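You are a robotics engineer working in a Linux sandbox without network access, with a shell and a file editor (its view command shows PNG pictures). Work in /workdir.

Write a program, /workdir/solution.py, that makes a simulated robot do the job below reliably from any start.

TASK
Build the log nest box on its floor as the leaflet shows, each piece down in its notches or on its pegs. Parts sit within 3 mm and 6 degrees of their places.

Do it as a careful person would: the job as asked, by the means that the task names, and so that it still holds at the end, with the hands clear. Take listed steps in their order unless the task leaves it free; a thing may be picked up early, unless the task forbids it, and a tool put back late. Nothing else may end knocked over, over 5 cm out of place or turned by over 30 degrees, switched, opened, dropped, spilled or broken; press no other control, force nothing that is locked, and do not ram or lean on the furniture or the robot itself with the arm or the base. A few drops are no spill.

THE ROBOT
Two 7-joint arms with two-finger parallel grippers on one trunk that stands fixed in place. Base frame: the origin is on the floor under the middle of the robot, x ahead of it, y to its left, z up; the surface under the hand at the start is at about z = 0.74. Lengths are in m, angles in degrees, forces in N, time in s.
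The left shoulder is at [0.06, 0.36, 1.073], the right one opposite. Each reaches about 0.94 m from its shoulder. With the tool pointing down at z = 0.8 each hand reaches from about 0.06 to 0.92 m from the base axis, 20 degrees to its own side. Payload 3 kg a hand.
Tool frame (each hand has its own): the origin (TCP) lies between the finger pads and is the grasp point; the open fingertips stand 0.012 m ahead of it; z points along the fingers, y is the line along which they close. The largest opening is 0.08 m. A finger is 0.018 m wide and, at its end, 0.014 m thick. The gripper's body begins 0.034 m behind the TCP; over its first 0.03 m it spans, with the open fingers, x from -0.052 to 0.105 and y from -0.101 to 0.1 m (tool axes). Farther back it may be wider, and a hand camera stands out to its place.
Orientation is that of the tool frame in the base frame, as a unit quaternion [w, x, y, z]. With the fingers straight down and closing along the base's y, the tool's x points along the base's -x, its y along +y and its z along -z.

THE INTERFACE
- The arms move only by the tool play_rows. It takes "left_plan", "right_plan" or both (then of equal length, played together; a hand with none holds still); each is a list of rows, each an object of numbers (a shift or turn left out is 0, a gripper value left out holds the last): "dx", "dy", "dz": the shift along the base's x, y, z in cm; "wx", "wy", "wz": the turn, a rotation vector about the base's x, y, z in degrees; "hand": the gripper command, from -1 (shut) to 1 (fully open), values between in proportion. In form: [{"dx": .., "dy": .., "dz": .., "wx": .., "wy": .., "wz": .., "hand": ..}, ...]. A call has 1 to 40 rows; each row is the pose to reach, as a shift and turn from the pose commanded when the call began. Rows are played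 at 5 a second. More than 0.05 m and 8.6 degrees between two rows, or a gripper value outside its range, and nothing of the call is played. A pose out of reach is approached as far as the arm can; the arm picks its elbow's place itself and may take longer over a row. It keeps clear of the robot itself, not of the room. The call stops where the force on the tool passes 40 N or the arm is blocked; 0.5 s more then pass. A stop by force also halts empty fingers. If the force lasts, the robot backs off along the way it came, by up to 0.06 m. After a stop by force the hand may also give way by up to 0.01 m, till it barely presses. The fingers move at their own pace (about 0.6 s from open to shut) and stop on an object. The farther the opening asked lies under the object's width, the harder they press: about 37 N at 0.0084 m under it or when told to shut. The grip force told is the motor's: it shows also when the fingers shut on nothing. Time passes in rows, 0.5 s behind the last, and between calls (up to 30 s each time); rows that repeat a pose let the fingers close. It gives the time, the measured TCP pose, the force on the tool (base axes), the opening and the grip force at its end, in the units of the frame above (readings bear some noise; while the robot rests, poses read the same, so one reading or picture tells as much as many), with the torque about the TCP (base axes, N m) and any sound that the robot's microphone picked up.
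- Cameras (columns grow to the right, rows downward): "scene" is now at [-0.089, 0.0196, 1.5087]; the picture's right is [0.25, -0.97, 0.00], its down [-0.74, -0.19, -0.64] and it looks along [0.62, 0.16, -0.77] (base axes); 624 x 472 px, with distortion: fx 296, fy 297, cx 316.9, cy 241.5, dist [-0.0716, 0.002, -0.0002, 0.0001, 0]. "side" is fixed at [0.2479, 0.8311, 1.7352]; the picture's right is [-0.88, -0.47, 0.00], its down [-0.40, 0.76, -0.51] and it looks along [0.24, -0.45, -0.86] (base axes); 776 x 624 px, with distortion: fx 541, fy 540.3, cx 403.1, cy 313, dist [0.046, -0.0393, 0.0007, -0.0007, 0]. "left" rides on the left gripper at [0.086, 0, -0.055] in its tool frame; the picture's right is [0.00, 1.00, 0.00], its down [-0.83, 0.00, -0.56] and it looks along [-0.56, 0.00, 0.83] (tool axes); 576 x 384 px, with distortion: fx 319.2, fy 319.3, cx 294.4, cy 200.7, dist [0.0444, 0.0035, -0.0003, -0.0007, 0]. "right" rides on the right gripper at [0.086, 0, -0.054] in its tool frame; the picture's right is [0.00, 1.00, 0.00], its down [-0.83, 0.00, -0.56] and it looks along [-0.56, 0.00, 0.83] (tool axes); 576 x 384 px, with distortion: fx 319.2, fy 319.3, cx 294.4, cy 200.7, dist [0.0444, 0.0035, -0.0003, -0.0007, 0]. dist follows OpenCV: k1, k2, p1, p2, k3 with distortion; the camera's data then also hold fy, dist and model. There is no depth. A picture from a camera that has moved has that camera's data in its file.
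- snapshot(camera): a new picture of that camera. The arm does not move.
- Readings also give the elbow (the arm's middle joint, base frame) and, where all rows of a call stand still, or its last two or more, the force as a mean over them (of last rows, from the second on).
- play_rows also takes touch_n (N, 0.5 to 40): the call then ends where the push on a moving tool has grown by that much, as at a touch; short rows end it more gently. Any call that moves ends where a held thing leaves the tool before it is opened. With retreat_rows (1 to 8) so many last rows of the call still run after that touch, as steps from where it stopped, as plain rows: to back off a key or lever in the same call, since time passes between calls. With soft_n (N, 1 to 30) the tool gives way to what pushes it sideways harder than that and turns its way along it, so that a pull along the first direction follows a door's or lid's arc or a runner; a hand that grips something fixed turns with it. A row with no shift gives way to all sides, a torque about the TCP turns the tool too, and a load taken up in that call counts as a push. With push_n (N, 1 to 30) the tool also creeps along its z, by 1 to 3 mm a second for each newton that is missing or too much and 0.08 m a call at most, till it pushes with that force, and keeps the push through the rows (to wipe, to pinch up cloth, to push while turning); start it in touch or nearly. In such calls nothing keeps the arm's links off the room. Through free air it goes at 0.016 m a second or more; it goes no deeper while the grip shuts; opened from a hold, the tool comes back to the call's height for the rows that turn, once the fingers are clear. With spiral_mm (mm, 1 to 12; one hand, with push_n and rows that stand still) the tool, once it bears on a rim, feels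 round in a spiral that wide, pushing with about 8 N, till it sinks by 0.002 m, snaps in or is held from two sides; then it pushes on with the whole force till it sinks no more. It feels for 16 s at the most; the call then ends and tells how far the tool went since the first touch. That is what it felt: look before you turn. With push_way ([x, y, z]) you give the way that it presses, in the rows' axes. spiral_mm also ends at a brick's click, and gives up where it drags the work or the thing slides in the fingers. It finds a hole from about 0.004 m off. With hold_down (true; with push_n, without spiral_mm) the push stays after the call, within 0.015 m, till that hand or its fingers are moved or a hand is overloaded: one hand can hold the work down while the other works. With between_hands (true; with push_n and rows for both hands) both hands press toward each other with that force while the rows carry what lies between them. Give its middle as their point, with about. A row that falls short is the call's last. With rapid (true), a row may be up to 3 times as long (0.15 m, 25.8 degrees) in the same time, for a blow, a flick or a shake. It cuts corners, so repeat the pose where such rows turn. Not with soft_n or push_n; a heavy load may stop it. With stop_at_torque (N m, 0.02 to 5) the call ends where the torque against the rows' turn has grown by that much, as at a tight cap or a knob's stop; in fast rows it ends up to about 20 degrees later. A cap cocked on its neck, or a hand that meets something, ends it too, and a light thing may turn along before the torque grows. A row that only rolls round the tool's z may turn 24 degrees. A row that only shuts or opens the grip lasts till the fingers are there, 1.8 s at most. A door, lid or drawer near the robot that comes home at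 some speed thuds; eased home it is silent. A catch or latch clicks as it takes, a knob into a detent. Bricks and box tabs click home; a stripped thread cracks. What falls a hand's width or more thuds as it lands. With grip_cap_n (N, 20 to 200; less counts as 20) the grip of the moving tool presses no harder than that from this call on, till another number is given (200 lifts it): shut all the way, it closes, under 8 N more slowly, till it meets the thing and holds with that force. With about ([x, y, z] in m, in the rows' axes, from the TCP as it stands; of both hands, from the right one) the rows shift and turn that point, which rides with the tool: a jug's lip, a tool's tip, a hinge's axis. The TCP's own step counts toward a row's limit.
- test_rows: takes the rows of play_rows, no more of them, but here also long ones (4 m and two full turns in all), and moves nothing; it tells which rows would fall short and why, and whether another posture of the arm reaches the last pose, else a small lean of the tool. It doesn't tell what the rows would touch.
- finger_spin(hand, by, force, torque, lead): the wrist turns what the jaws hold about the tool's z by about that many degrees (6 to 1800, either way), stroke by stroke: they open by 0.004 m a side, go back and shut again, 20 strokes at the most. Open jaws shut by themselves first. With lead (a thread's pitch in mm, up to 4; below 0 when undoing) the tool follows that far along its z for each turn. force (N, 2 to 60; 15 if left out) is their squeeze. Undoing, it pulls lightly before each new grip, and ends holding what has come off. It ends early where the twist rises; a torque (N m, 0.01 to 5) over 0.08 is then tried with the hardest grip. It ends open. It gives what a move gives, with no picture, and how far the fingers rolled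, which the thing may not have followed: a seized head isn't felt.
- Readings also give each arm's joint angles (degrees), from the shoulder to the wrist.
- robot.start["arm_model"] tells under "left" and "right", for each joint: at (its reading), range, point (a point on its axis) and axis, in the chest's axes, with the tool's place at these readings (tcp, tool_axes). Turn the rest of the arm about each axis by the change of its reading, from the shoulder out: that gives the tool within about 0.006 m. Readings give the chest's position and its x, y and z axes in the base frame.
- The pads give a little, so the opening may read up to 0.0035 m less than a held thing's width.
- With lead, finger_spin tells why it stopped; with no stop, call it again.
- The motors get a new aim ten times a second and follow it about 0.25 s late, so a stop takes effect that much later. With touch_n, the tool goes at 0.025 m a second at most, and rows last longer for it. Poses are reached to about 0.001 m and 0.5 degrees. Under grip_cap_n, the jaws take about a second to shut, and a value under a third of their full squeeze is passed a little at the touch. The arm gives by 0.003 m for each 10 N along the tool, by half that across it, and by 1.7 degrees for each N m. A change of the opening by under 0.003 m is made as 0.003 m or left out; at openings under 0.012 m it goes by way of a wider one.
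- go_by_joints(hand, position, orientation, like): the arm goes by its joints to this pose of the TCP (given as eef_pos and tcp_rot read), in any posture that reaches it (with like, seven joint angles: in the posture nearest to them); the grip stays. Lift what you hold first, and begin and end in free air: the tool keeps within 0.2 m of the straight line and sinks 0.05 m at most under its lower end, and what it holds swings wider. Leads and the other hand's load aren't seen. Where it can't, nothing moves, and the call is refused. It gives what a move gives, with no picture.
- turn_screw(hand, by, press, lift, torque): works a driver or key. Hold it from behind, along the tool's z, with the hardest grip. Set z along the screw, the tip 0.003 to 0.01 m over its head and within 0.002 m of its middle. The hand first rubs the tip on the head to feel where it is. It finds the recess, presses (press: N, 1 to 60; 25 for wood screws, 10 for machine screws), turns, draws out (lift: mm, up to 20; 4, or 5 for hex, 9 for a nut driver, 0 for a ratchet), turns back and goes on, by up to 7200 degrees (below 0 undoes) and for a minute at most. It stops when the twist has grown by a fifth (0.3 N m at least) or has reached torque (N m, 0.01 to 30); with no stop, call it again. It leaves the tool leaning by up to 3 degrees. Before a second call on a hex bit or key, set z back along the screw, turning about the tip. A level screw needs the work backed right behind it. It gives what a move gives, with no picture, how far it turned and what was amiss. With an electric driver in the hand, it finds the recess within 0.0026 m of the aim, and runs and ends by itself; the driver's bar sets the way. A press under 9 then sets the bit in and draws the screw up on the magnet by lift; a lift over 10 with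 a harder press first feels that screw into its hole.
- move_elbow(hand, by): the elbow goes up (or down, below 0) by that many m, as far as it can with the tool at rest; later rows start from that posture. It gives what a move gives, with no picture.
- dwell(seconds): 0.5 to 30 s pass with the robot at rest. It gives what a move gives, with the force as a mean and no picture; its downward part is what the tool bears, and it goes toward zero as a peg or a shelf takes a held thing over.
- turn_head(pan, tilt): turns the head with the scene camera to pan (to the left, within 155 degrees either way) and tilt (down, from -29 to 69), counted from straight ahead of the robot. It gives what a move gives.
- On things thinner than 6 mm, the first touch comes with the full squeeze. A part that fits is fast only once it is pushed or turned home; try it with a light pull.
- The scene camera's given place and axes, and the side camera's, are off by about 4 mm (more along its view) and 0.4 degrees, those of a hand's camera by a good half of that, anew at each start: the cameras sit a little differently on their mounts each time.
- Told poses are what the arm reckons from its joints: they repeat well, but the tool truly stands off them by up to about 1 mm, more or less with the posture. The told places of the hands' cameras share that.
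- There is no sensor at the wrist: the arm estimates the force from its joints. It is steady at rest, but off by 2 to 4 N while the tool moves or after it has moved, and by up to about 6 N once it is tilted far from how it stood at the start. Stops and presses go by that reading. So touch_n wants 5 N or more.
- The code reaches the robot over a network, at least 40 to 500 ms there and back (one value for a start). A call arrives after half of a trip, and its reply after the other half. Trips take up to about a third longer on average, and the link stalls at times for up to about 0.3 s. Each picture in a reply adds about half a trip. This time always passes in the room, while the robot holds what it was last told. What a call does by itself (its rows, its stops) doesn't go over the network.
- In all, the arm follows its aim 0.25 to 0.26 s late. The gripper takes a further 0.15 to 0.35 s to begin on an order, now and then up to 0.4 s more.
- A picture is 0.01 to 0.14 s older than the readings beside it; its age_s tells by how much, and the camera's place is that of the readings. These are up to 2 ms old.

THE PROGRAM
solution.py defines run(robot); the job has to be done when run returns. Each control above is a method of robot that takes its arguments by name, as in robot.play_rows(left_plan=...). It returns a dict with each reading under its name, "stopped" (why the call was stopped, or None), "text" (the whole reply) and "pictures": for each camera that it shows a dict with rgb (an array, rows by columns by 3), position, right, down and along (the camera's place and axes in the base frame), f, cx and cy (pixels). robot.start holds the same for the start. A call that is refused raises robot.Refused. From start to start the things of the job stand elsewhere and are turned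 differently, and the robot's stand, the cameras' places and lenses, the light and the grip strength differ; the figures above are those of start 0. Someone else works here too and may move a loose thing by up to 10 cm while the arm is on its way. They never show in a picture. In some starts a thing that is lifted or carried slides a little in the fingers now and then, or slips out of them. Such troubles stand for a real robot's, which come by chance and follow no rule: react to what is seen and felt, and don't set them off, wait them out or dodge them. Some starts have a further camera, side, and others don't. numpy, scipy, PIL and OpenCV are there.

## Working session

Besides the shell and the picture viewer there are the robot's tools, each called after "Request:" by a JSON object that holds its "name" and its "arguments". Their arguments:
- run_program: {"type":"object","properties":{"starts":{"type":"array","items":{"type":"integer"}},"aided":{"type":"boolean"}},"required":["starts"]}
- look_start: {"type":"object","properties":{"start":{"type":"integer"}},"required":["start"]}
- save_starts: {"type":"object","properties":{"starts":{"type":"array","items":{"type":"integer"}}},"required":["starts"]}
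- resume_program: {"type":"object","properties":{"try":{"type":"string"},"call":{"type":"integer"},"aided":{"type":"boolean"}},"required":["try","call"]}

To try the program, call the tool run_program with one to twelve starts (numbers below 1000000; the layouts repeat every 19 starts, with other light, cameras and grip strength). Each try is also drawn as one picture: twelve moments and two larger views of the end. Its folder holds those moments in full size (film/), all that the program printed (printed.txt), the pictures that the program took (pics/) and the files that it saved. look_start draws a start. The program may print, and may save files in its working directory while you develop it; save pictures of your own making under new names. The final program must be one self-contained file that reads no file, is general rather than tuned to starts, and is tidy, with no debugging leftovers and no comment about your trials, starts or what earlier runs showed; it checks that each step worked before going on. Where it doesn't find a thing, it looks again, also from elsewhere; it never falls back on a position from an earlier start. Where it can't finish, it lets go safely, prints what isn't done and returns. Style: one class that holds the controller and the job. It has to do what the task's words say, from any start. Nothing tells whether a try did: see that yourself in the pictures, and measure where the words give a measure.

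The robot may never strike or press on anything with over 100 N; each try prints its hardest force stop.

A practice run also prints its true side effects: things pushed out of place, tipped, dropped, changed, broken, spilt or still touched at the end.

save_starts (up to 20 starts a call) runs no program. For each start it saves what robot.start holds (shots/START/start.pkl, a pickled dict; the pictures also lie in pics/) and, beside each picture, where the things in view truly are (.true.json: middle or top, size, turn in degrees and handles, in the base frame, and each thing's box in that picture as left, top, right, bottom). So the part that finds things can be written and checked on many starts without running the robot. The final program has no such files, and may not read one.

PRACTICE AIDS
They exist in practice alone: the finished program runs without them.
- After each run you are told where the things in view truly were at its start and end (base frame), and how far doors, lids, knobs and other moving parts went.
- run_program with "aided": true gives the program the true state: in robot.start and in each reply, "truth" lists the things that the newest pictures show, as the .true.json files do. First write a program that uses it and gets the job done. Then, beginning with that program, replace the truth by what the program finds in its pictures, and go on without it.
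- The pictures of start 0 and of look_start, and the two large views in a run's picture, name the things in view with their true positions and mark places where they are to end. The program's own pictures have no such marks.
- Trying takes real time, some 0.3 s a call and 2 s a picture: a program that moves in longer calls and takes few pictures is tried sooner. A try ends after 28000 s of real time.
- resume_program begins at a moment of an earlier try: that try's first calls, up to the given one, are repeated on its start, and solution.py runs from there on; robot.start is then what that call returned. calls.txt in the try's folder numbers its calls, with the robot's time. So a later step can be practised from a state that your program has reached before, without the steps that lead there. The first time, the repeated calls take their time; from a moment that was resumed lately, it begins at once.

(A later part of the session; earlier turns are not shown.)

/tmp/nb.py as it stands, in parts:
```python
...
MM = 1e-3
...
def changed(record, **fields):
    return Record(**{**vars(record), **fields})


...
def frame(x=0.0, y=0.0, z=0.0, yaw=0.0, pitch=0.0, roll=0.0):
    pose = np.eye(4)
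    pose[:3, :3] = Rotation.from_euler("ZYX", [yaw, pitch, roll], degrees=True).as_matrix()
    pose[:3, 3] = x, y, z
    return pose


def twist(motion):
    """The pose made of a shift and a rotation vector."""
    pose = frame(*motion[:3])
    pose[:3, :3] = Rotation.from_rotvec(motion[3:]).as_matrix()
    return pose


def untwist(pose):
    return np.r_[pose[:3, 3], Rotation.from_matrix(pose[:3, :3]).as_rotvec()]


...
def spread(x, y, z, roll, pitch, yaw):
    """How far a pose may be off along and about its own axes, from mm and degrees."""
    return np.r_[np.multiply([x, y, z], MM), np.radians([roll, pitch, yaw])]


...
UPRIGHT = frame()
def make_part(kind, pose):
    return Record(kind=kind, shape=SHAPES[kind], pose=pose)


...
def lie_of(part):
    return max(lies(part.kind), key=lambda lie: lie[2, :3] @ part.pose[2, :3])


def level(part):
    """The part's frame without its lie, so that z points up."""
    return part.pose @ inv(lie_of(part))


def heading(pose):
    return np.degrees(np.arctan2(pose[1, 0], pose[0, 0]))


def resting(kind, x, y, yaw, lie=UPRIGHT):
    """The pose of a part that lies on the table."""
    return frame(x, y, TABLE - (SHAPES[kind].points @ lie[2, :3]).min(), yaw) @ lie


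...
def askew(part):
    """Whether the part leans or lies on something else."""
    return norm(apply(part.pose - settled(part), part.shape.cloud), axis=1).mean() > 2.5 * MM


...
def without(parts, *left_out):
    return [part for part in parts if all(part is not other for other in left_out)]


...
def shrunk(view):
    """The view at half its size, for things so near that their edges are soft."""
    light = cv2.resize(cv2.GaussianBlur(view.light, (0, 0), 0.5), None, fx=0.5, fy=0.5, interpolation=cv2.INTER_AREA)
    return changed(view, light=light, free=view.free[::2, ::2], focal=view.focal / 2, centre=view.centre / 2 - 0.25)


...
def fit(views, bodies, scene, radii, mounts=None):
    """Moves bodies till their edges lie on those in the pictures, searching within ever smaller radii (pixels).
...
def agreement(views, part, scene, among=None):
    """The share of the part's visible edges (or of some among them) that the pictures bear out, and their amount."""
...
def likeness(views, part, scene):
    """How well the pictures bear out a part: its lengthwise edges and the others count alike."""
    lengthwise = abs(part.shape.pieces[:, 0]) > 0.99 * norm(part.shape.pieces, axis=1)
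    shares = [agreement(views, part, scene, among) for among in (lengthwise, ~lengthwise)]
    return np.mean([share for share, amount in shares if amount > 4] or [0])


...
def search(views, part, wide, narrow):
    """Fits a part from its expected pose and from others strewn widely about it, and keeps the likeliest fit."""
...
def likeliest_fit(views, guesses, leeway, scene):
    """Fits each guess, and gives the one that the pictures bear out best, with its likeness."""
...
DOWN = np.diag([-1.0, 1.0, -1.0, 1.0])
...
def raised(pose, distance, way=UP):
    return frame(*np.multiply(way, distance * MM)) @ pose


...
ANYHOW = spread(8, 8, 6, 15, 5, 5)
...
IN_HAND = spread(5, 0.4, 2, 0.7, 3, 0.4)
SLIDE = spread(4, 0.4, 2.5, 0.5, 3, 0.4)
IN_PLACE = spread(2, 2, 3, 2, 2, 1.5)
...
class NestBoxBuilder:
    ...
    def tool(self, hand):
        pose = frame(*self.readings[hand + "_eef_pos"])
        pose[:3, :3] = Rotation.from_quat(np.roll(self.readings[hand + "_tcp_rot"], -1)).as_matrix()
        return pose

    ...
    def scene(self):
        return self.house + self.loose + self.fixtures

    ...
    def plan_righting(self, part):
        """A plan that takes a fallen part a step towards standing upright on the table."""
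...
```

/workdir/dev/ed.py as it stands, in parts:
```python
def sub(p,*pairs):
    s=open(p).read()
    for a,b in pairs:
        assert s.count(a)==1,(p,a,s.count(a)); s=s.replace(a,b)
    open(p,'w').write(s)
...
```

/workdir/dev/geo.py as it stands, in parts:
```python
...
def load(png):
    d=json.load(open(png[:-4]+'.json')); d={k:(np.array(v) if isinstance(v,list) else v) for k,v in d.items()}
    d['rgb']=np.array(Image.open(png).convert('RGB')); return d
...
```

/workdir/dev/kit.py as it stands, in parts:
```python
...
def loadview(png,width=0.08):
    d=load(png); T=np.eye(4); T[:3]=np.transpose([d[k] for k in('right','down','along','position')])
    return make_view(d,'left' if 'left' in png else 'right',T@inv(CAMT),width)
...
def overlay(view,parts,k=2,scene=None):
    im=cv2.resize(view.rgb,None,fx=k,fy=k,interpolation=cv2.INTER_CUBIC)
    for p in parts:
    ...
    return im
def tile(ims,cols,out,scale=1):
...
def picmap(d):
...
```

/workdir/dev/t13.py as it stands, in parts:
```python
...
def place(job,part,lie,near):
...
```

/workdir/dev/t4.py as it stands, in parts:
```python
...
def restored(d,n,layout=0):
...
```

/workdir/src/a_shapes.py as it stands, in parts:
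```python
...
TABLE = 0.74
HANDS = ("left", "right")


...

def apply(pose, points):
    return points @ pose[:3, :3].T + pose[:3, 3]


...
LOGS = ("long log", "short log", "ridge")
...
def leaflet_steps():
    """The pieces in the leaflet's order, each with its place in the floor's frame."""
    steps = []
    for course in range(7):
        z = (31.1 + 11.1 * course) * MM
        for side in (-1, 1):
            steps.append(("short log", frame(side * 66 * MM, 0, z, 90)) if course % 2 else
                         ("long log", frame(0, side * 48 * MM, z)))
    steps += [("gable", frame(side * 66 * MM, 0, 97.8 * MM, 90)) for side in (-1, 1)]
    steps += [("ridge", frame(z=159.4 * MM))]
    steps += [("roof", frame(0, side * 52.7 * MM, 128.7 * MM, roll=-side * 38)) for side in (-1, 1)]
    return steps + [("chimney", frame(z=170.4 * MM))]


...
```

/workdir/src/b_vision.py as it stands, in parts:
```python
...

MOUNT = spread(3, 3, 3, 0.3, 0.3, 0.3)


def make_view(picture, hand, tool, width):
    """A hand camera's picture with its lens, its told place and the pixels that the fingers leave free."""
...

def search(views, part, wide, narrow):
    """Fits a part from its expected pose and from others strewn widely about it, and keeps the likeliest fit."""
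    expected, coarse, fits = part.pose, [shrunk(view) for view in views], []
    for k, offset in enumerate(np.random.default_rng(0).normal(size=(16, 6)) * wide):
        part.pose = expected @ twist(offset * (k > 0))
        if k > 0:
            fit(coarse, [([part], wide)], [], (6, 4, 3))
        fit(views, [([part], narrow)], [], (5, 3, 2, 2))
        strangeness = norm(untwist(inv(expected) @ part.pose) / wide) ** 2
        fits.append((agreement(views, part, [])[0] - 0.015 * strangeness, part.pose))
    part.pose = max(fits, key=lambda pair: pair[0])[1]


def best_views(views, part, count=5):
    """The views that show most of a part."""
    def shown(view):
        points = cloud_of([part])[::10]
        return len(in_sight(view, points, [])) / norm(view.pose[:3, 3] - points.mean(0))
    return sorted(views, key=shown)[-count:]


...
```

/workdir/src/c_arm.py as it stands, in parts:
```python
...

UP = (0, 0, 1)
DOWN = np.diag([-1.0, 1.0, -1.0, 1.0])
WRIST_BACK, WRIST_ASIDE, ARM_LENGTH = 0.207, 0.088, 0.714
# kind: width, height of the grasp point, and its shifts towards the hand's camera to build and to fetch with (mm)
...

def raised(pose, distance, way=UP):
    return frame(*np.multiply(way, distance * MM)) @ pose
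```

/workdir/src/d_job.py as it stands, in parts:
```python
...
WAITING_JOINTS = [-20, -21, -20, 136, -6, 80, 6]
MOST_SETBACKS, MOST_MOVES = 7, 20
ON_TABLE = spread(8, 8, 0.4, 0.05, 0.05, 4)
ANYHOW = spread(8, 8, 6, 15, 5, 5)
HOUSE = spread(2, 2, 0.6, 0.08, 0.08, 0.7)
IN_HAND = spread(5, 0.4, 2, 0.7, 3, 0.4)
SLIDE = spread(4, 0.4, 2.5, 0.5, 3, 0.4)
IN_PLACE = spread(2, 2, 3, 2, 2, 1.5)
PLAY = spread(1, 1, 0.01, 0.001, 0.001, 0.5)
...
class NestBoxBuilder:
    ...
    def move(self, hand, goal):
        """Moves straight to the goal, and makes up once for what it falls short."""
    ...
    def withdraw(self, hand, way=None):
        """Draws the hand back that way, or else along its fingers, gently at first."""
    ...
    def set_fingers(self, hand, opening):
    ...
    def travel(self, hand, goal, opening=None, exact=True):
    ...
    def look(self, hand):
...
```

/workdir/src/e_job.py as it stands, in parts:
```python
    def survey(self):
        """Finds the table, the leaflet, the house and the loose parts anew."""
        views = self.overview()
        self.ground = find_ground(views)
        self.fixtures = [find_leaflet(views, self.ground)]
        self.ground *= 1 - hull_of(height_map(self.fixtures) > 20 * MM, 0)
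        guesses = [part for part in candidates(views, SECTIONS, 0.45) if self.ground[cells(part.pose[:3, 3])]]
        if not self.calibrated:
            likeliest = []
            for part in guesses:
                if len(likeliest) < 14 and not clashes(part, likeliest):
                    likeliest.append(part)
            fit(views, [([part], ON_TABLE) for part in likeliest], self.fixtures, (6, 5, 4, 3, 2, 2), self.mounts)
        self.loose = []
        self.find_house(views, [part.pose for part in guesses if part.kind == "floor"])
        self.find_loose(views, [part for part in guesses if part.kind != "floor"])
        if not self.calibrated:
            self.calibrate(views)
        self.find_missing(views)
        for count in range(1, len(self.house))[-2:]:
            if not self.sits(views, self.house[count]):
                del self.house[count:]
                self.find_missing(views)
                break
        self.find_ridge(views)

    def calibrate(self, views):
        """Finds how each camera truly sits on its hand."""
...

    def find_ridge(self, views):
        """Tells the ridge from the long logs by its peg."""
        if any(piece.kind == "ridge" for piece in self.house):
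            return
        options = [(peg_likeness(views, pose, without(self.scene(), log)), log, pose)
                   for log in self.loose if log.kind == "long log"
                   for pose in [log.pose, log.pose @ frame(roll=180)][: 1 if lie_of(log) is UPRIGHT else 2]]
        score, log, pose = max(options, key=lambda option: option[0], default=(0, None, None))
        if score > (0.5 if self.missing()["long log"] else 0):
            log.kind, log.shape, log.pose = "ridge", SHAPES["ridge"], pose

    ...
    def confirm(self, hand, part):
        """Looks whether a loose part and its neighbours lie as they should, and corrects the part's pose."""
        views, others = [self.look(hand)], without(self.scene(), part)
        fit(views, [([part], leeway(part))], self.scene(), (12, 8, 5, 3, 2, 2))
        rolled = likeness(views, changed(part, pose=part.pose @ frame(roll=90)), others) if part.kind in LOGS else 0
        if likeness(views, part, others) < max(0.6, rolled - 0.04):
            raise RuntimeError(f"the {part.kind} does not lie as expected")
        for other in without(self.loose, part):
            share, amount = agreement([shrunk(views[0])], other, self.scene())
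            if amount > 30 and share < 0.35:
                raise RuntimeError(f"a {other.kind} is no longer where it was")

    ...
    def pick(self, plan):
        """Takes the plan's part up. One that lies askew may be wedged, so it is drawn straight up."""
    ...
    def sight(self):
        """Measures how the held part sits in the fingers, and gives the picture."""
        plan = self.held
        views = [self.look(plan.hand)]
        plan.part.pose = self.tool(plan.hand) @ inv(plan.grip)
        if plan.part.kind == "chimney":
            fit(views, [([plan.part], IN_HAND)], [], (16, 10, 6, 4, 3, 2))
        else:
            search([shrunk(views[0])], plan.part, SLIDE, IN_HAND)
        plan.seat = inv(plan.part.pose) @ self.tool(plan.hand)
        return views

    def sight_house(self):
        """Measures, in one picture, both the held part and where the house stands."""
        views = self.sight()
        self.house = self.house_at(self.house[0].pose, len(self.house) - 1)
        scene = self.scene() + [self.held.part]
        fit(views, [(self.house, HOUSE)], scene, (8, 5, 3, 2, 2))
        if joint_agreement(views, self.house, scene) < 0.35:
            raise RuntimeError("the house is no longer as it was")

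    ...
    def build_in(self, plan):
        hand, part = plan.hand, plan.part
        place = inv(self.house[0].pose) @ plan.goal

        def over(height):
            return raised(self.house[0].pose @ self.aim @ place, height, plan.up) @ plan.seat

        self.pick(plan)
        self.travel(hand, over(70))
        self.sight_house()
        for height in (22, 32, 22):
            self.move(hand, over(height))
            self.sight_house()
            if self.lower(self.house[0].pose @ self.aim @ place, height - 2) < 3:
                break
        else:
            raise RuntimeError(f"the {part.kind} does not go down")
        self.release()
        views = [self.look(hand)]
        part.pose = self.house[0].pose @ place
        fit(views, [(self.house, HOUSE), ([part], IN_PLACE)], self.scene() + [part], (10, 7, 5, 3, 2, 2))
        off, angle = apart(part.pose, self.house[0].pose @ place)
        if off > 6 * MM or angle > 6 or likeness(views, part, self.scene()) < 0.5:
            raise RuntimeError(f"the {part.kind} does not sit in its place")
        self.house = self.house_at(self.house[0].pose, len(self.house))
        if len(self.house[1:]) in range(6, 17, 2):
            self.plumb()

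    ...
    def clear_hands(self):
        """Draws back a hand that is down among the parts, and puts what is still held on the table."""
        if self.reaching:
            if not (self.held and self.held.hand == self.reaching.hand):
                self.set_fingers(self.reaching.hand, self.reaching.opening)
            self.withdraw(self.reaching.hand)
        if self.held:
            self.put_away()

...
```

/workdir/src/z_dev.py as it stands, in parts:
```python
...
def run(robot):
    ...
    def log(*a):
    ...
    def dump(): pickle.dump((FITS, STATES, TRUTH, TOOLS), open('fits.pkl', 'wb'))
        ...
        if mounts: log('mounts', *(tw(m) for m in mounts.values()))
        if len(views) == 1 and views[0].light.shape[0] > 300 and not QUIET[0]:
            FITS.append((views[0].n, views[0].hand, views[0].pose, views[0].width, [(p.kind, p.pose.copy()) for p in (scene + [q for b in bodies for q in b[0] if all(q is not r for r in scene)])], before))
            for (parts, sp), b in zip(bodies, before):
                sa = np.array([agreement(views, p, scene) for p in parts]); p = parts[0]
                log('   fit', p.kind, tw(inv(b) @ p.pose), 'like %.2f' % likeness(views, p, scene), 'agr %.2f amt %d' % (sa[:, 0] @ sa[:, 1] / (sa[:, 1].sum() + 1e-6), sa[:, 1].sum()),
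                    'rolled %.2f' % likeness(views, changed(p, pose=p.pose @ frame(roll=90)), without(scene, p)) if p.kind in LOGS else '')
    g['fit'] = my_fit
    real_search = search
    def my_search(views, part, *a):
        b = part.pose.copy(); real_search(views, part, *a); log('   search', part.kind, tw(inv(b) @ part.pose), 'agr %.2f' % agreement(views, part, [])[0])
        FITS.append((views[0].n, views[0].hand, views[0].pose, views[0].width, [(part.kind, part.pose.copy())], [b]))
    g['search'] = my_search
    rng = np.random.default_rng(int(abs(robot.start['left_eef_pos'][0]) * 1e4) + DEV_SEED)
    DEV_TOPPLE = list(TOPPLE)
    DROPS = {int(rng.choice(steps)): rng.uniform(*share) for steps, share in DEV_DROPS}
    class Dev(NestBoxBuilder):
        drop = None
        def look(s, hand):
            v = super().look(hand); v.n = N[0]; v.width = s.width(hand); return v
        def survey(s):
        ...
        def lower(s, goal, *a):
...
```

```bash
cd /workdir; cat > dev/t30.py <<'EOF'
# gold in-hand search for some frames
from kit import *
d=sys.argv[1]; F,S,TR,TO=pickle.load(open(d+"/fits.pkl","rb")); PM=picmap(d); ims=[]
U=[1e3,1e3,1e3,57.3,57.3,57.3]
for n in map(int,sys.argv[2:]):
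    f=[f for f in F if f[0]==n and len(f[4])==1][0]; n,h,pose,w,scene,before=f
    V=loadview(PM[n],w*1e-3); V.pose=pose; v=shrunk(V); c=shrunk(v); res=[]; t=time.time()
    wide=spread(8,0.4,5,0.5,6,0.4)
    for o in np.random.default_rng(1).normal(size=(150,6))*wide:
        p=make_part(scene[0][0],before[0]@twist(o)); fit([c],[([p],SLIDE)],[],(6,4,3)); fit([v],[([p],IN_HAND)],[],(5,3,2,2))
        res.append((agreement([v],p,[])[0],(untwist(inv(before[0])@p.pose)*U).round(1),p))
    res.sort(key=lambda r:-r[0]); print(n,'%.1fs'%(time.time()-t))
    for r in res[:10]: print('   %.2f'%r[0],r[1])
    ims.append(overlay(V,[res[0][2]],2))
tile(ims,2,'v/a.png',.75)
EOF
python dev/t30.py runs/027_start70 332 334 337 345
```

```text
332 1.8s
   0.83 [ 2.9  0.2 -0.1  0.  -4.6 -0.5]
   0.83 [-0.5  0.6 -5.2 -0.1  0.3  0.1]
   0.83 [-0.1 -0.  -5.3  0.   0.2 -0.7]
   0.83 [-0.1  0.6 -5.2  0.3  0.2 -0.1]
   0.83 [-0.1  0.4 -5.3  0.1  0.2 -0.2]
   0.82 [ 2.5 -0.3 -0.1 -0.9 -4.5 -0.6]
   0.82 [-0.1  0.8 -5.3  0.4  0.2 -0. ]
   0.82 [-0.1  0.2 -5.3 -0.1  0.2 -0.4]
   0.82 [-0.2  0.3 -5.3 -0.2  0.2 -0.2]
   0.82 [ 2.4 -0.  -0.1 -0.8 -4.4 -0.4]
334 1.9s
   0.76 [  0.5   0.3 -12.2  -0.1  -0.3  -0.3]
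   0.76 [  0.6   0.6 -12.1  -0.   -0.4  -0. ]
   0.75 [  0.6  -0.2 -12.1  -0.5  -0.4  -0.6]
   0.72 [  0.1   0.6 -12.2   0.5  -1.5  -0.4]
   0.72 [  1.9   0.8 -10.7   0.1  -2.1   0.1]
   0.71 [  2.2   0.1 -10.9  -0.3  -2.1  -0.3]
   0.70 [  1.4   0.5 -11.1  -0.1  -1.5  -0.1]
   0.66 [ 4.7  0.4 -4.4 -0.3 -7.2 -0.1]
   0.66 [ 4.9  0.2 -4.2 -0.  -7.5 -0.4]
   0.66 [ 4.9  0.1 -4.2 -0.2 -7.5 -0.5]
337 1.8s
   0.73 [ 4.8  0.  -9.9 -0.5 -4.8 -0.2]
   0.72 [  0.7   0.5 -12.    0.8  -3.2  -0.5]
   0.67 [ 6.6  0.4 -4.  -0.6 -8.5 -0. ]
   0.67 [ -0.9   0.5 -11.8  -0.3   1.1  -0.5]
   0.66 [ 6.6  0.2 -4.1 -0.9 -8.3 -0.1]
   0.65 [ 3.9  0.7 -9.6  0.  -5.1  0.2]
   0.65 [ 6.4  0.4 -3.7 -0.1 -9.2 -0.1]
   0.65 [ 6.2  0.7 -3.7  0.2 -8.7  0. ]
   0.64 [ 7.2  0.7 -7.9 -0.3 -1.5  0.2]
   0.64 [ 5.   0.5 -8.  -0.3 -7.8  0.2]
345 1.8s
   0.91 [  4.1   1.  -12.1  -0.2  -3.3  -0.2]
   0.80 [ 5.7  0.4 -8.9 -0.4 -6.1 -0.7]
   0.79 [ 5.5  0.7 -9.1 -0.4 -5.7 -0.3]
   0.77 [  5.5   0.7 -12.4  -0.5   1.   -0.3]
   0.77 [  5.6   1.1 -12.5  -0.1   1.1  -0.1]
   0.76 [  5.4   0.9 -12.4  -0.6   1.1   0. ]
   0.76 [  4.3   0.5 -12.1  -0.5  -2.2  -0.5]
   0.75 [  7.5   0.5  -2.2  -0.1 -11.1  -0.6]
   0.72 [  8.4   0.7  -2.7   0.4 -10.2  -0.6]
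   0.69 [ 6.6  0.2 -6.3 -0.1 -8.2 -0.9]
```

```bash
cd /workdir; for d in runs/0[12]*_start*; do [ -f $d/log.txt ] && grep -H "search" $d/log.txt; done | python -c "
import sys,re
for l in sys.stdin:
    m=re.search(r'runs/(\S+)/log.txt:\[(\d+).*search (.*?) \[(.*?)\] agr (\S+)',l)
    if not m: continue
    v=[float(x) for x in m[4].split()]
    if abs(v[0])>3.5 or abs(v[2])>3 or abs(v[4])>3: print(m[1],m[2],m[3],v,m[5])
"; ls runs | tr '\n' ' '
```

```text
014_start26 170 short log [-2.1, -0.4, -6.5, 0.3, -1.6, 0.3] 0.71
014_start26 172 short log [-1.9, -0.7, -8.1, -0.4, -0.4, 0.2] 0.81
014_start26 302 gable [0.5, -0.5, -5.0, 0.3, -1.2, 0.1] 0.79
014_start26 398 roof [2.0, 0.3, -4.2, -0.1, -4.3, 0.1] 0.96
014_start26 400 roof [2.1, 0.3, -4.1, -0.3, -4.7, 0.1] 0.96
014_start32 353 roof [2.6, 0.4, 5.7, -0.4, 0.1, -0.3] 0.41
015_start28 47 long log [-1.2, 0.2, -2.6, 0.0, 4.1, -0.2] 0.69
015_start28 49 long log [-1.0, 0.2, -2.4, -0.1, 4.0, -0.1] 0.75
016_start28 289 short log [-0.5, 0.9, -1.6, 0.2, 4.1, -1.0] 0.74
016_start28 291 short log [0.2, 1.0, -1.1, -0.5, 3.7, -1.0] 0.74
018_start34 73 long log [-2.4, -0.4, 3.2, -0.2, -0.1, 0.1] 1.00
020_start43 293 long log [0.6, 0.6, -2.2, -0.5, 4.4, -0.4] 0.71
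020_start43 295 long log [0.9, 0.6, -2.9, -0.5, 4.6, -0.3] 0.78
020_start46 241 short log [-0.5, -0.4, -1.5, 0.3, 3.6, 0.3] 0.76
020_start46 243 short log [-1.0, -0.4, -0.8, 0.3, 3.7, 0.4] 0.77
021_start37 167 short log [-3.7, -1.0, -0.6, 0.3, 0.2, 0.7] 0.78
021_start44 190 short log [-1.2, 0.5, 3.8, -0.1, 0.1, -0.4] 0.62
027_start48 312 short log [-0.5, 0.5, -3.4, -0.3, -1.6, -0.2] 0.71
027_start48 314 short log [-0.6, 0.6, -3.1, -0.5, -1.7, -0.2] 0.72
027_start55 275 long log [-1.4, -0.3, -3.1, -0.0, 2.9, 0.2] 0.81
027_start70 332 gable [2.6, 0.4, -0.1, -0.3, -4.4, -0.1] 0.82
027_start70 334 gable [6.1, 0.3, -7.6, -0.0, -1.5, -0.3] 0.65
027_start70 337 gable [8.4, 0.3, -3.5, -0.0, -5.7, -0.3] 0.55
027_start70 340 gable [0.1, -0.4, -1.2, 0.4, -3.1, 0.6] 0.32
027_start70 345 gable [9.5, 0.5, -7.1, -0.6, -2.9, -0.5] 0.66
027_start70 477 roof [1.3, 0.1, -5.7, -0.3, -1.1, -0.1] 0.94
027_start70 479 roof [1.7, 0.3, -5.8, -0.1, -0.7, 0.0] 0.96
002_start7 003_start0 004_start0 005_start0 005_start1 005_start2 005_start3 005_start4 005_start5 005_start6 005_start7 005_start8 005_start9 006_start0 007_start0 007_start18 007_start2 007_start3 007_start5 007_start8 008_start0 009_start0 009_start1 010_start1 010_start2 010_start3 010_start4 010_start5 010_start6 010_start7 010_start8 011_start11 011_start13 011_start14 011_start7 012_start0 012_start3 013_start0 014_start26 014_start30 014_start32 014_start33 015_start28 015_start29 015_start37 015_start51 016_start28 016_start31 016_start34 016_start35 017_start34 017_start35 018_start34 019_start28 020_start38 020_start39 020_start40 020_start41 020_start42 020_start43 020_start44 020_start46 021_start30 021_start37 021_start38 021_start44 022_start44 023_start44 024_start44 025_start37 026_start44 027_start45 027_start47 027_start48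 027_start50 027_start52 027_start53 027_start54 027_start55 027_start70 
```

```bash
cd /workdir; cp -r src src_old4; cat > dev/t31.py <<'EOF'
# new in-hand search vs logged
from kit import *
import re
U=[1e3,1e3,1e3,57.3,57.3,57.3]
SW=spread(2,0.6,1.5,0.5,3,0.5)
NARROW=spread(3,0.4,3,0.7,3,0.4)
def search2(views,part,tool):
    expected,coarse,fits=part.pose,[shrunk(view) for view in views],[]
    down=tool[:3,:3]@(tool[2,:3]*[-1,0,-1]); down/=norm(down)
    for k,offset in enumerate(np.random.default_rng(0).normal(size=(32,6))*SW):
        part.pose=raised(tool,2*(k%8),down)@twist(offset*(k>=8))@inv(tool)@expected
        if k>=8: fit(coarse,[([part],NARROW)],[],(6,4,3))
        fit(views,[([part],NARROW)],[],(5,3,2,2))
        moved=part.pose@inv(expected)@tool
        sink=max((moved-tool)[:3,3]@down/MM,0)
        strange=norm(untwist(inv(raised(tool,sink,down))@moved)/SW)**2+sink/4
        fits.append((agreement(views,part,[])[0]-0.015*strange,part.pose))
    part.pose=max(fits,key=lambda p:p[0])[1]
if __name__=='__main__':
  out=[]
  for d in sys.argv[1:]:
    F,S,TR,TO=pickle.load(open(d+"/fits.pkl","rb")); PM=picmap(d)
    short={int(m[1]):float(m[2]) for m in re.finditer(r'\[(\d+) \d+s\]\s+lower short (\S+)',open(d+'/log.txt').read())}
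    seen=set()
    for f in F:
        n,h,pose,w,scene,before=f
        if len(scene)!=1 or before=='view' or n in seen: continue
        seen.add(n)
        k=max(q for q in TO if q<n and TO[q][0]==h); tool=frame(*TO[k][1]); tool[:3,:3]=Rotation.from_quat(np.roll(TO[k][2],-1)).as_matrix()
        V=loadview(PM[n],w*1e-3); V.pose=pose; v=V if scene[0][0]=='chimney' else shrunk(V)
        p=make_part(*scene[0]); a0=agreement([v],p,[])[0]; t0=untwist(inv(before[0])@p.pose)*U
        p.pose=before[0]; search2([v],p,tool); a1=agreement([v],p,[])[0]; t1=untwist(inv(before[0])@p.pose)*U
        out.append((d,n,p.kind,a0,t0,a1,t1,short.get(n+1)))
  pickle.dump(out,open('/tmp/t31.pkl','wb'))
  for k in ('long log','short log','ridge','gable','roof','chimney'):
    O=[o for o in out if o[2]==k]
    print(k,len(O),'agr',np.mean([o[3] for o in O]).round(3),np.mean([o[5] for o in O]).round(3),'mean',np.mean([o[4] for o in O],0).round(1),np.mean([o[6] for o in O],0).round(1),'sd',np.std([o[4] for o in O],0).round(1),np.std([o[6] for o in O],0).round(1))
    O=[o for o in O if o[7] is not None and o[7]<3]
    print('    short old',np.mean([o[7] for o in O]).round(2),np.std([o[7] for o in O]).round(2),'new',np.mean([o[7]+o[6][2]-o[4][2] for o in O]).round(2),np.std([o[7]+o[6][2]-o[4][2] for o in O]).round(2))
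  for o in out:
    if abs(o[4]-o[6])[[0,2]].max()>1.3: print(o[0][-7:],o[1],o[2],'%.2f'%o[3],o[4][[0,2,4]].round(1),'%.2f'%o[5],o[6][[0,2,4]].round(1),o[7])
EOF
time python dev/t31.py runs/027_start*
```

```text
long log 137 agr 0.726 0.732 mean [-0.   0.1  0.1 -0.1  0.3 -0. ] [-0.1  0.1 -0.2 -0.   0.5 -0. ] sd [1.1 0.4 0.8 0.3 0.7 0.4] [1.1 0.5 0.9 0.2 0.8 0.4]
    short old 0.74 0.46 new 0.47 0.58
short log 101 agr 0.738 0.751 mean [-0.3  0.1  0.1 -0.1  0.3 -0.1] [-0.3  0.1  0.   0.   0.4 -0.1] sd [0.7 0.5 0.7 0.2 0.5 0.4] [0.7 0.6 0.8 0.2 0.5 0.4]
    short old 0.88 0.52 new 0.81 0.52
ridge 16 agr 0.728 0.732 mean [ 0.2  0.4 -0.5 -0.3  0.6 -0.3] [ 0.2  0.5 -0.6 -0.1  0.7 -0.2] sd [1.6 0.4 0.7 0.3 0.5 0.6] [1.6 0.5 0.7 0.1 0.5 0.5]
    short old 0.98 0.48 new 0.92 0.63
gable 37 agr 0.784 0.818 mean [ 0.6  0.1 -1.1 -0.1 -0.2 -0. ] [ 0.2  0.2 -2.2  0.1  0.1 -0.1] sd [2.8 0.5 1.6 0.4 1.5 0.3] [2.  0.7 3.6 0.3 1.3 0.3]
    short old 0.24 0.41 new 0.14 0.54
roof 33 agr 0.92 0.929 mean [-0.   0.2 -0.3  0.  -0.1 -0.1] [-0.   0.2 -0.4  0.1 -0.1 -0.1] sd [0.9 0.7 1.6 0.2 0.3 0.2] [0.9 0.6 1.6 0.2 0.2 0.2]
    short old 1.07 0.37 new 0.96 0.42
chimney 42 agr 0.611 0.742 mean [ 1.2 -0.2 -0.7  0.  -0.1 -0. ] [ 0.1 -0.1 -0.9  0.1 -0.3 -0. ] sd [2.2 0.4 1.6 0.2 1.4 0. ] [1.6 0.6 3.  0.4 1.6 0.4]
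    short old -0.06 0.24 new -0.24 0.86
start45 63 long log 0.65 [ 0.9 -0.3  0.2] 0.71 [ 0.5 -2.5  2.5] None
start45 65 long log 0.78 [ 1.2  2.3 -1. ] 0.79 [ 0.6 -1.5  2.5] 2.23
start45 157 long log 0.74 [-0.6 -0.9  1. ] 0.79 [-1.  -3.2  3.5] 0.91
start45 396 chimney 0.47 [-2.6 -0.7 -0.1] 0.75 [-0.8  0.6 -0.9] None
start48 459 chimney 0.95 [3.4 1.8 0.9] 0.96 [1.4 2.8 0.7] None
start48 464 chimney 0.91 [2.2 2.5 1.2] 0.88 [ 0.9  3.6 -1.6] 10.49
start48 467 chimney 0.92 [2.5 2.2 0.7] 1.00 [ 0.7  3.3 -1.5] 10.26
start48 472 chimney 0.16 [-2.7 -0.   0.6] 0.67 [ 1.3  3.1 -2.2] None
start48 515 chimney 0.62 [ 2.2 -0.1 -0.2] 0.74 [-0.9  1.7  2. ] None
start48 517 chimney 0.40 [ 2.2  0.1 -0.3] 0.68 [-3.1  3.3  2.2] 16.2
start48 523 chimney 0.40 [ 2.4  0.1 -0.2] 0.75 [-2.6  3.1  2. ] 15.85
start48 602 chimney 0.97 [ 4.4 -0.6 -2. ] 0.93 [-0.  -0.8 -2. ] None
start48 604 chimney 0.68 [ 4.  -4.3 -0.5] 0.79 [ 0.1 -4.5  0.2] 10.72
start48 607 chimney 0.94 [ 4.7 -0.2 -2. ] 0.91 [-0.  -0.4 -2. ] 14.72
start48 610 chimney 0.75 [ 2.4 -4.7  0.1] 0.83 [-1.  -4.7  0.2] 10.77
start48 615 chimney 0.53 [-0.   1.4 -1.7] 0.73 [ 4.3  1.9 -4.4] None
start48 659 chimney 0.94 [ 2.1 -1.4 -1.3] 0.87 [-0.2 -1.5 -1.3] None
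start48 661 chimney 0.20 [ 0.7 -1.6 -0.9] 0.75 [-2.3 -6.   1.4] 14.95
start48 664 chimney 0.25 [ 1.3 -2.  -1.1] 0.67 [-1.5 -6.9  1.4] 12.1
start48 667 chimney 0.32 [ 1.3 -1.9 -1. ] 0.83 [ 0.5 -5.8  0.7] 13.06
start48 672 chimney 0.66 [-1.3 -0.6 -1.1] 0.71 [ 5.4 -0.5 -1.1] None
start48 717 chimney 0.90 [ 5.8 -2.2 -0.9] 0.98 [ 1.1 -2.3 -0.9] None
start48 719 chimney 0.20 [ 4.1 -2.4 -0.6] 0.76 [-0.4 -6.5  1.4] 14.64
start48 722 chimney 0.89 [ 4.1 -1.9 -1.1] 0.93 [ 0.9 -2.7 -1.5] 14.67
start48 725 chimney 0.22 [ 2.9 -2.2 -0.8] 0.77 [-0.9 -6.1  1.4] 14.54
start48 774 chimney 0.38 [ 2.5 -3.3  4.5] 0.65 [ 0.5 -2.1  1.9] None
start48 776 chimney 0.51 [-1.9 -2.3 -0.8] 0.59 [-1.5 -6.2 -4.3] 13.99
start48 782 chimney 0.49 [ 0.9 -2.1  1.7] 0.54 [-2.7 -3.   1.1] 0.15
start50 243 long log 0.63 [ 2.4  1.1 -0.1] 0.60 [ 1.9 -0.5  1.5] None
start50 257 long log 0.72 [ 0.3 -0.   0.4] 0.73 [ 0.9 -2.1  1.5] None
start50 367 chimney 0.60 [-1.   0.3 -1.2] 0.67 [ 0.5 -1.5  0.4] None
start52 120 long log 0.71 [0.1 0.8 0.8] 0.74 [-0.2 -1.6  2. ] None
start52 122 long log 0.65 [-1.1  1.   1.2] 0.70 [ 0.  -1.2  2.6] 7.2
start52 125 long log 0.70 [-0.   1.   1.1] 0.72 [-0.4 -1.6  2.9] 1.51
start53 325 gable 0.83 [ 2.8 -0.1  0.4] 0.83 [ 0.6 -1.1  2.6] None
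start53 390 chimney 0.36 [-3.2  1.1  3.4] 0.33 [ 1.3 -0.2  1.3] None
start54 183 long log 0.59 [-0.3  1.3 -0.7] 0.61 [-0.2 -0.1 -0.1] None
start70 319 gable 0.72 [ 0.  -0.8  0.4] 0.73 [-1.5 -2.   2.1] 0.28
start70 332 gable 0.82 [ 2.6 -0.1 -4.4] 0.83 [-0.1 -5.3  0.2] None
start70 334 gable 0.65 [ 6.1 -7.6 -1.5] 0.76 [  0.6 -12.2  -0.4] 10.0
start70 337 gable 0.55 [ 8.4 -3.5 -5.7] 0.83 [  2.2 -12.7  -1.7] 14.5
start70 340 gable 0.32 [ 0.1 -1.2 -3.1] 0.76 [  6.2 -12.2  -4.3] 17.25
start70 345 gable 0.66 [ 9.5 -7.1 -2.9] 0.90 [  4.  -12.1  -3.2] None
start70 393 gable 0.73 [-0.7 -1.5  0.3] 0.74 [-0.7 -0.1 -0.3] -0.4
real	2m26.267s
user	2m25.952s
sys	0m0.214s
```

```bash
cd /workdir; cat > dev/t32.py <<'EOF'
from t4 import *
d='runs/027_start47'; PM=picmap(d); job=restored(d,137,9)
log=[p for p in job.loose if lie_of(p) is not UPRIGHT][0]
views=[loadview(PM[n]) for n in PM if 106<=n<=135]
for v in views: v.pose=v.told@job.mounts[v.hand]
scene=without(job.scene(),log)
def roll(p): return np.degrees(np.arctan2(p.pose[2,1],p.pose[2,2]))
base=resting('long log',*log.pose[:2,3],heading(level(log)))
best=None
for r in range(-90,90,15):
    p=make_part('long log',raised(base,1.2 if r%90 else 0)@frame(roll=r)); b=likeliest_fit(views,[p],lambda p:ANYHOW,scene)
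    c=loadview(PM[139],0.038); c.pose=c.told@job.mounts['left']; q=changed(p); fit([c],[([q],IN_PLACE)],scene,(12,8,5,3,2,2))
    print(r,'%.2f'%p.likeness,'roll %.0f'%roll(p),'z %.1f'%(p.pose[2,3]*1e3),askew(p),'close %.2f'%likeness([c],q,scene),'%.0f'%roll(q))
    if best is None or p.likeness>best.likeness: best=p
log.pose=best.pose
plan=job.plan_righting(log)
print(plan and (plan.act.__name__,plan.cost,untwist(plan.grip@DOWN)*[1e3,1e3,1e3,57.3,57.3,57.3],plan.opening,plan.goal.round(2)))
tile([overlay(c,[best],2)],1,'v/a.png')
EOF
python dev/t32.py
```

```text
-90 0.73 roll -85 z 751.2 False close 0.54 -86
-75 0.67 roll -60 z 751.0 True close 0.65 -58
-60 0.69 roll -52 z 751.7 True close 0.71 -50
-45 0.68 roll -49 z 751.7 True close 0.71 -49
-30 0.70 roll -26 z 752.6 True close 0.71 -29
-15 0.76 roll -16 z 751.4 True close 0.63 -19
0 0.73 roll -6 z 751.3 False close 0.54 -7
15 0.91 roll 38 z 751.5 True close 0.90 40
30 0.91 roll 38 z 751.5 True close 0.90 40
45 0.91 roll 38 z 751.5 True close 0.90 40
60 0.91 roll 39 z 751.5 True close 0.90 40
75 0.73 roll 94 z 751.1 False close 0.55 93
('fetch', np.float64(22.500033736432414), array([-18.        ,   3.88437163,  10.67222334, -20.00147323,
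         0.        ,   0.        ]), 38, array([[ 0.5 ,  0.87,  0.  ,  0.5 ],
       [-0.87,  0.5 ,  0.  ,  0.38],
       [ 0.  ,  0.  ,  1.  ,  0.75],
       [ 0.  ,  0.  ,  0.  ,  1.  ]]))
```

```bash
cd /workdir; cat > /tmp/e1.py <<'EOF'
import sys; sys.path.insert(0,'dev')
from ed import sub
sub('src/a_shapes.py',
('''    steps += [("roof", frame(0, side * 52.7 * MM, 128.7 * MM, roll=-side * 38)) for side in (-1, 1)]''',
 '''    steps += [("roof", frame(0, side * 53.7 * MM, 127.9 * MM, roll=-side * 38)) for side in (-1, 1)]'''),
('''def apply(pose, points):''','''def raised(pose, distance, way=UP):
    return frame(*np.multiply(way, distance * MM)) @ pose


def apply(pose, points):'''),
('''HANDS = ("left", "right")
''','''UP = (0, 0, 1)
HANDS = ("left", "right")
'''))
sub('src/c_arm.py',
('''UP = (0, 0, 1)
''',''),
('''def raised(pose, distance, way=UP):
    return frame(*np.multiply(way, distance * MM)) @ pose


''',''),
('''IN_HAND = spread(5, 0.4, 2, 0.7, 3, 0.4)
SLIDE = spread(4, 0.4, 2.5, 0.5, 3, 0.4)
''',''),
('''MOST_SETBACKS, MOST_MOVES = 7, 20
''','''MOST_SETBACKS, MOST_MOVES = 7, 20
# height and lengthwise shift (mm) from which a piece is lowered, one after the other till it goes down
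ATTEMPTS = ((22, 0), (32, 0), (28, 2.5), (32, -2.5), (28, 5), (32, -5))
'''))
s=open('src/b_vision.py').read()
a=s.index('def search('); b=s.index('def best_views(')
s=s[:a]+'''def fit_held(view, part, tool):
    """Fits a held part, which may have sunk or swung in the fingers, from many poses, and keeps the likeliest fit."""
    seat, coarse, fits = inv(tool) @ part.pose, shrunk(view), []
    down = tool[:3, :3] @ (tool[2, :3] * [-1, 0, -1]) / norm(tool[2, [0, 2]])
    for k, offset in enumerate(np.random.default_rng(0).normal(size=(32, 6)) * SWING):
        part.pose = raised(tool, 2 * (k % 8), down) @ twist(offset * (k >= 8)) @ seat
        if k >= 8:
            fit([coarse], [([part], IN_HAND)], [], (6, 4, 3))
        fit([view], [([part], IN_HAND)], [], (5, 3, 2, 2))
        moved = part.pose @ inv(seat)
        sunk = max((moved - tool)[:3, 3] @ down / MM, 0)
        strangeness = norm(untwist(inv(raised(tool, sunk, down)) @ moved) / SWING) ** 2 + 1.2 * np.sqrt(sunk)
        fits.append((agreement([view], part, [])[0] - 0.015 * strangeness, part.pose))
    part.pose = max(fits, key=lambda pair: pair[0])[1]


'''+s[b:]
s=s.replace('''MOUNT = spread(3, 3, 3, 0.3, 0.3, 0.3)
''','''MOUNT = spread(3, 3, 3, 0.3, 0.3, 0.3)
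IN_HAND = spread(3, 0.4, 2, 0.7, 3, 0.4)
SWING = spread(2, 0.6, 1.5, 0.5, 2.2, 0.5)
''')
open('src/b_vision.py','w').write(s)
sub('src/d_job.py',
('''                break
        self.find_ridge(views)
''','''                break
        self.find_rolls(views)
        self.find_ridge(views)
'''),
('''    def find_ridge(self, views):''','''    def find_rolls(self, views):
        """Tells the logs that have come to rest on an edge from those that lie on a face."""
        for log in [part for part in self.loose if part.kind in LOGS and part.likeness < 0.82]:
            options = [changed(log, pose=raised(log.pose, 1) @ frame(roll=roll)) for roll in (45, -45)]
            rolled = likeliest_fit(views, options, lambda part: ANYHOW, without(self.scene(), log))
            if rolled.likeness > log.likeness + 0.05:
                log.pose = rolled.pose

    def find_ridge(self, views):'''))
sub('src/e_job.py',
('''< max(0.6, rolled - 0.04):''','''< max(0.6 - 0.04 * min(self.setbacks, 4), rolled - 0.04):'''),
('''        plan = self.held
        views = [self.look(plan.hand)]
        plan.part.pose = self.tool(plan.hand) @ inv(plan.grip)
        if plan.part.kind == "chimney":
            fit(views, [([plan.part], IN_HAND)], [], (16, 10, 6, 4, 3, 2))
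        else:
            search([shrunk(views[0])], plan.part, SLIDE, IN_HAND)
        plan.seat = inv(plan.part.pose) @ self.tool(plan.hand)
        return views
''','''        plan = self.held
        view, tool = self.look(plan.hand), self.tool(plan.hand)
        plan.part.pose = tool @ inv(plan.grip)
        fit_held(shrunk(view), plan.part, tool)
        plan.seat = inv(plan.part.pose) @ tool
        return view
'''),
('''        views = self.sight()
''','''        views = [self.sight()]
'''),
('''        place = inv(self.house[0].pose) @ plan.goal

        def over(height):
            return raised(self.house[0].pose @ self.aim @ place, height, plan.up) @ plan.seat

        self.pick(plan)
        self.travel(hand, over(70))
        self.sight_house()
        for height in (22, 32, 22):
            self.move(hand, over(height))
            self.sight_house()
            if self.lower(self.house[0].pose @ self.aim @ place, height - 2) < 3:
                break
''','''        place = inv(self.house[0].pose) @ plan.goal
        # a roof goes onto its pegs a little uphill from where it comes to rest
        target = self.aim @ raised(place, 2.1 * place[2, 1], place[:3, 1])
        self.pick(plan)
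        self.travel(hand, raised(self.house[0].pose @ target, 70, plan.up) @ plan.seat)
        self.sight_house()
        for height, shift in ATTEMPTS:
            self.move(hand, raised(self.house[0].pose @ target, height, plan.up) @ plan.seat)
            self.sight_house()
            short = self.lower(self.house[0].pose @ target @ frame(shift * MM), height - 2)
            if short < (7 if part.kind == "chimney" else 3):
                break
'''),
('''        if self.reaching:
            if not (self.held and self.held.hand == self.reaching.hand):
                self.set_fingers(self.reaching.hand, self.reaching.opening)
            self.withdraw(self.reaching.hand)
''','''        if self.reaching and self.held and self.held.hand == self.reaching.hand:
            self.withdraw(self.held.hand, self.held.up)
        elif self.reaching:
            self.set_fingers(self.reaching.hand, self.reaching.opening)
            self.withdraw(self.reaching.hand)
'''))
sub('src/z_dev.py',
('''    real_search = search
    def my_search(views, part, *a):
        b = part.pose.copy(); real_search(views, part, *a); log(''','''    real_search = fit_held
    def my_search(view, part, *a):
        views = [view]; b = part.pose.copy(); real_search(view, part, *a); log('''),
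("g['search'] = my_search","g['fit_held'] = my_search"))
s=open('dev/t31.py').read()
s=s.replace("search2([v],p,tool)","fit_held(v,p,tool)").replace("v=V if scene[0][0]=='chimney' else shrunk(V)","v=shrunk(V)").replace("abs(o[4]-o[6])[[0,2]].max()>1.3","abs(o[4]-o[6])[[0,2]].max()>1.3 or o[2]=='chimney'")
open('dev/t31.py','w').write(s)
EOF
python /tmp/e1.py; python dev/t31.py runs/027_start*
```

```text
long log 137 agr 0.726 0.732 mean [-0.   0.1  0.1 -0.1  0.3 -0. ] [-0.1  0.1 -0.2 -0.   0.5 -0. ] sd [1.1 0.4 0.8 0.3 0.7 0.4] [1.1 0.5 0.9 0.2 0.8 0.4]
    short old 0.74 0.46 new 0.47 0.58
short log 101 agr 0.738 0.751 mean [-0.3  0.1  0.1 -0.1  0.3 -0.1] [-0.3  0.1  0.   0.   0.4 -0.1] sd [0.7 0.5 0.7 0.2 0.5 0.4] [0.7 0.6 0.8 0.2 0.5 0.4]
    short old 0.88 0.52 new 0.81 0.52
ridge 16 agr 0.728 0.732 mean [ 0.2  0.4 -0.5 -0.3  0.6 -0.3] [ 0.2  0.5 -0.6 -0.1  0.7 -0.2] sd [1.6 0.4 0.7 0.3 0.5 0.6] [1.6 0.5 0.7 0.1 0.5 0.5]
    short old 0.98 0.48 new 0.92 0.63
gable 37 agr 0.784 0.818 mean [ 0.6  0.1 -1.1 -0.1 -0.2 -0. ] [ 0.2  0.2 -2.2  0.1  0.1 -0.1] sd [2.8 0.5 1.6 0.4 1.5 0.3] [2.  0.7 3.6 0.3 1.3 0.3]
    short old 0.24 0.41 new 0.14 0.54
roof 33 agr 0.92 0.929 mean [-0.   0.2 -0.3  0.  -0.1 -0.1] [-0.   0.2 -0.4  0.1 -0.1 -0.1] sd [0.9 0.7 1.6 0.2 0.3 0.2] [0.9 0.6 1.6 0.2 0.2 0.2]
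    short old 1.07 0.37 new 0.96 0.42
chimney 42 agr 0.611 0.742 mean [ 1.2 -0.2 -0.7  0.  -0.1 -0. ] [ 0.1 -0.1 -0.9  0.1 -0.3 -0. ] sd [2.2 0.4 1.6 0.2 1.4 0. ] [1.6 0.6 3.  0.4 1.6 0.4]
    short old -0.06 0.24 new -0.24 0.86
start45 63 long log 0.65 [ 0.9 -0.3  0.2] 0.71 [ 0.5 -2.5  2.5] None
start45 65 long log 0.78 [ 1.2  2.3 -1. ] 0.79 [ 0.6 -1.5  2.5] 2.23
start45 157 long log 0.74 [-0.6 -0.9  1. ] 0.79 [-1.  -3.2  3.5] 0.91
start45 396 chimney 0.47 [-2.6 -0.7 -0.1] 0.75 [-0.8  0.6 -0.9] None
start48 459 chimney 0.95 [3.4 1.8 0.9] 0.96 [1.4 2.8 0.7] None
start48 464 chimney 0.91 [2.2 2.5 1.2] 0.88 [ 0.9  3.6 -1.6] 10.49
start48 467 chimney 0.92 [2.5 2.2 0.7] 1.00 [ 0.7  3.3 -1.5] 10.26
start48 472 chimney 0.16 [-2.7 -0.   0.6] 0.67 [ 1.3  3.1 -2.2] None
start48 515 chimney 0.62 [ 2.2 -0.1 -0.2] 0.74 [-0.9  1.7  2. ] None
start48 517 chimney 0.40 [ 2.2  0.1 -0.3] 0.68 [-3.1  3.3  2.2] 16.2
start48 523 chimney 0.40 [ 2.4  0.1 -0.2] 0.75 [-2.6  3.1  2. ] 15.85
start48 602 chimney 0.97 [ 4.4 -0.6 -2. ] 0.93 [-0.  -0.8 -2. ] None
start48 604 chimney 0.68 [ 4.  -4.3 -0.5] 0.79 [ 0.1 -4.5  0.2] 10.72
start48 607 chimney 0.94 [ 4.7 -0.2 -2. ] 0.91 [-0.  -0.4 -2. ] 14.72
start48 610 chimney 0.75 [ 2.4 -4.7  0.1] 0.83 [-1.  -4.7  0.2] 10.77
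start48 615 chimney 0.53 [-0.   1.4 -1.7] 0.73 [ 4.3  1.9 -4.4] None
start48 659 chimney 0.94 [ 2.1 -1.4 -1.3] 0.87 [-0.2 -1.5 -1.3] None
start48 661 chimney 0.20 [ 0.7 -1.6 -0.9] 0.75 [-2.3 -6.   1.4] 14.95
start48 664 chimney 0.25 [ 1.3 -2.  -1.1] 0.67 [-1.5 -6.9  1.4] 12.1
start48 667 chimney 0.32 [ 1.3 -1.9 -1. ] 0.83 [ 0.5 -5.8  0.7] 13.06
start48 672 chimney 0.66 [-1.3 -0.6 -1.1] 0.71 [ 5.4 -0.5 -1.1] None
start48 717 chimney 0.90 [ 5.8 -2.2 -0.9] 0.98 [ 1.1 -2.3 -0.9] None
start48 719 chimney 0.20 [ 4.1 -2.4 -0.6] 0.76 [-0.4 -6.5  1.4] 14.64
start48 722 chimney 0.89 [ 4.1 -1.9 -1.1] 0.93 [ 0.9 -2.7 -1.5] 14.67
start48 725 chimney 0.22 [ 2.9 -2.2 -0.8] 0.77 [-0.9 -6.1  1.4] 14.54
start48 774 chimney 0.38 [ 2.5 -3.3  4.5] 0.65 [ 0.5 -2.1  1.9] None
start48 776 chimney 0.51 [-1.9 -2.3 -0.8] 0.59 [-1.5 -6.2 -4.3] 13.99
start48 782 chimney 0.49 [ 0.9 -2.1  1.7] 0.54 [-2.7 -3.   1.1] 0.15
start50 243 long log 0.63 [ 2.4  1.1 -0.1] 0.60 [ 1.9 -0.5  1.5] None
start50 257 long log 0.72 [ 0.3 -0.   0.4] 0.73 [ 0.9 -2.1  1.5] None
start50 367 chimney 0.60 [-1.   0.3 -1.2] 0.67 [ 0.5 -1.5  0.4] None
start52 120 long log 0.71 [0.1 0.8 0.8] 0.74 [-0.2 -1.6  2. ] None
start52 122 long log 0.65 [-1.1  1.   1.2] 0.70 [ 0.  -1.2  2.6] 7.2
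start52 125 long log 0.70 [-0.   1.   1.1] 0.72 [-0.4 -1.6  2.9] 1.51
start53 325 gable 0.83 [ 2.8 -0.1  0.4] 0.83 [ 0.6 -1.1  2.6] None
start53 390 chimney 0.36 [-3.2  1.1  3.4] 0.33 [ 1.3 -0.2  1.3] None
start54 183 long log 0.59 [-0.3  1.3 -0.7] 0.61 [-0.2 -0.1 -0.1] None
start70 319 gable 0.72 [ 0.  -0.8  0.4] 0.73 [-1.5 -2.   2.1] 0.28
start70 332 gable 0.82 [ 2.6 -0.1 -4.4] 0.83 [-0.1 -5.3  0.2] None
start70 334 gable 0.65 [ 6.1 -7.6 -1.5] 0.76 [  0.6 -12.2  -0.4] 10.0
start70 337 gable 0.55 [ 8.4 -3.5 -5.7] 0.83 [  2.2 -12.7  -1.7] 14.5
start70 340 gable 0.32 [ 0.1 -1.2 -3.1] 0.76 [  6.2 -12.2  -4.3] 17.25
start70 345 gable 0.66 [ 9.5 -7.1 -2.9] 0.90 [  4.  -12.1  -3.2] None
start70 393 gable 0.73 [-0.7 -1.5  0.3] 0.74 [-0.7 -0.1 -0.3] -0.4Traceback (most recent call last):
  File "/tmp/e1.py", line 15, in <module>
    sub('src/c_arm.py',
    ~~~^^^^^^^^^^^^^^^^
    ('''UP = (0, 0, 1)
    ^^^^^^^^^^^^^^^^^^
    ...<12 lines>...
    ATTEMPTS = ((22, 0), (32, 0), (28, 2.5), (32, -2.5), (28, 5), (32, -5))
    ^^^^^^^^^^^^^^^^^^^^^^^^^^^^^^^^^^^^^^^^^^^^^^^^^^^^^^^^^^^^^^^^^^^^^^^
    '''))
    ^^^^^
  File "/workdir/dev/ed.py", line 4, in sub
    assert s.count(a)==1,(p,a,s.count(a)); s=s.replace(a,b)
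           ^^^^^^^^^^^^^
AssertionError: ('src/c_arm.py', 'def raised(pose, distance, way=UP):\n    return frame(*np.multiply(way, distance * MM)) @ pose\n\n\n', 0)
```

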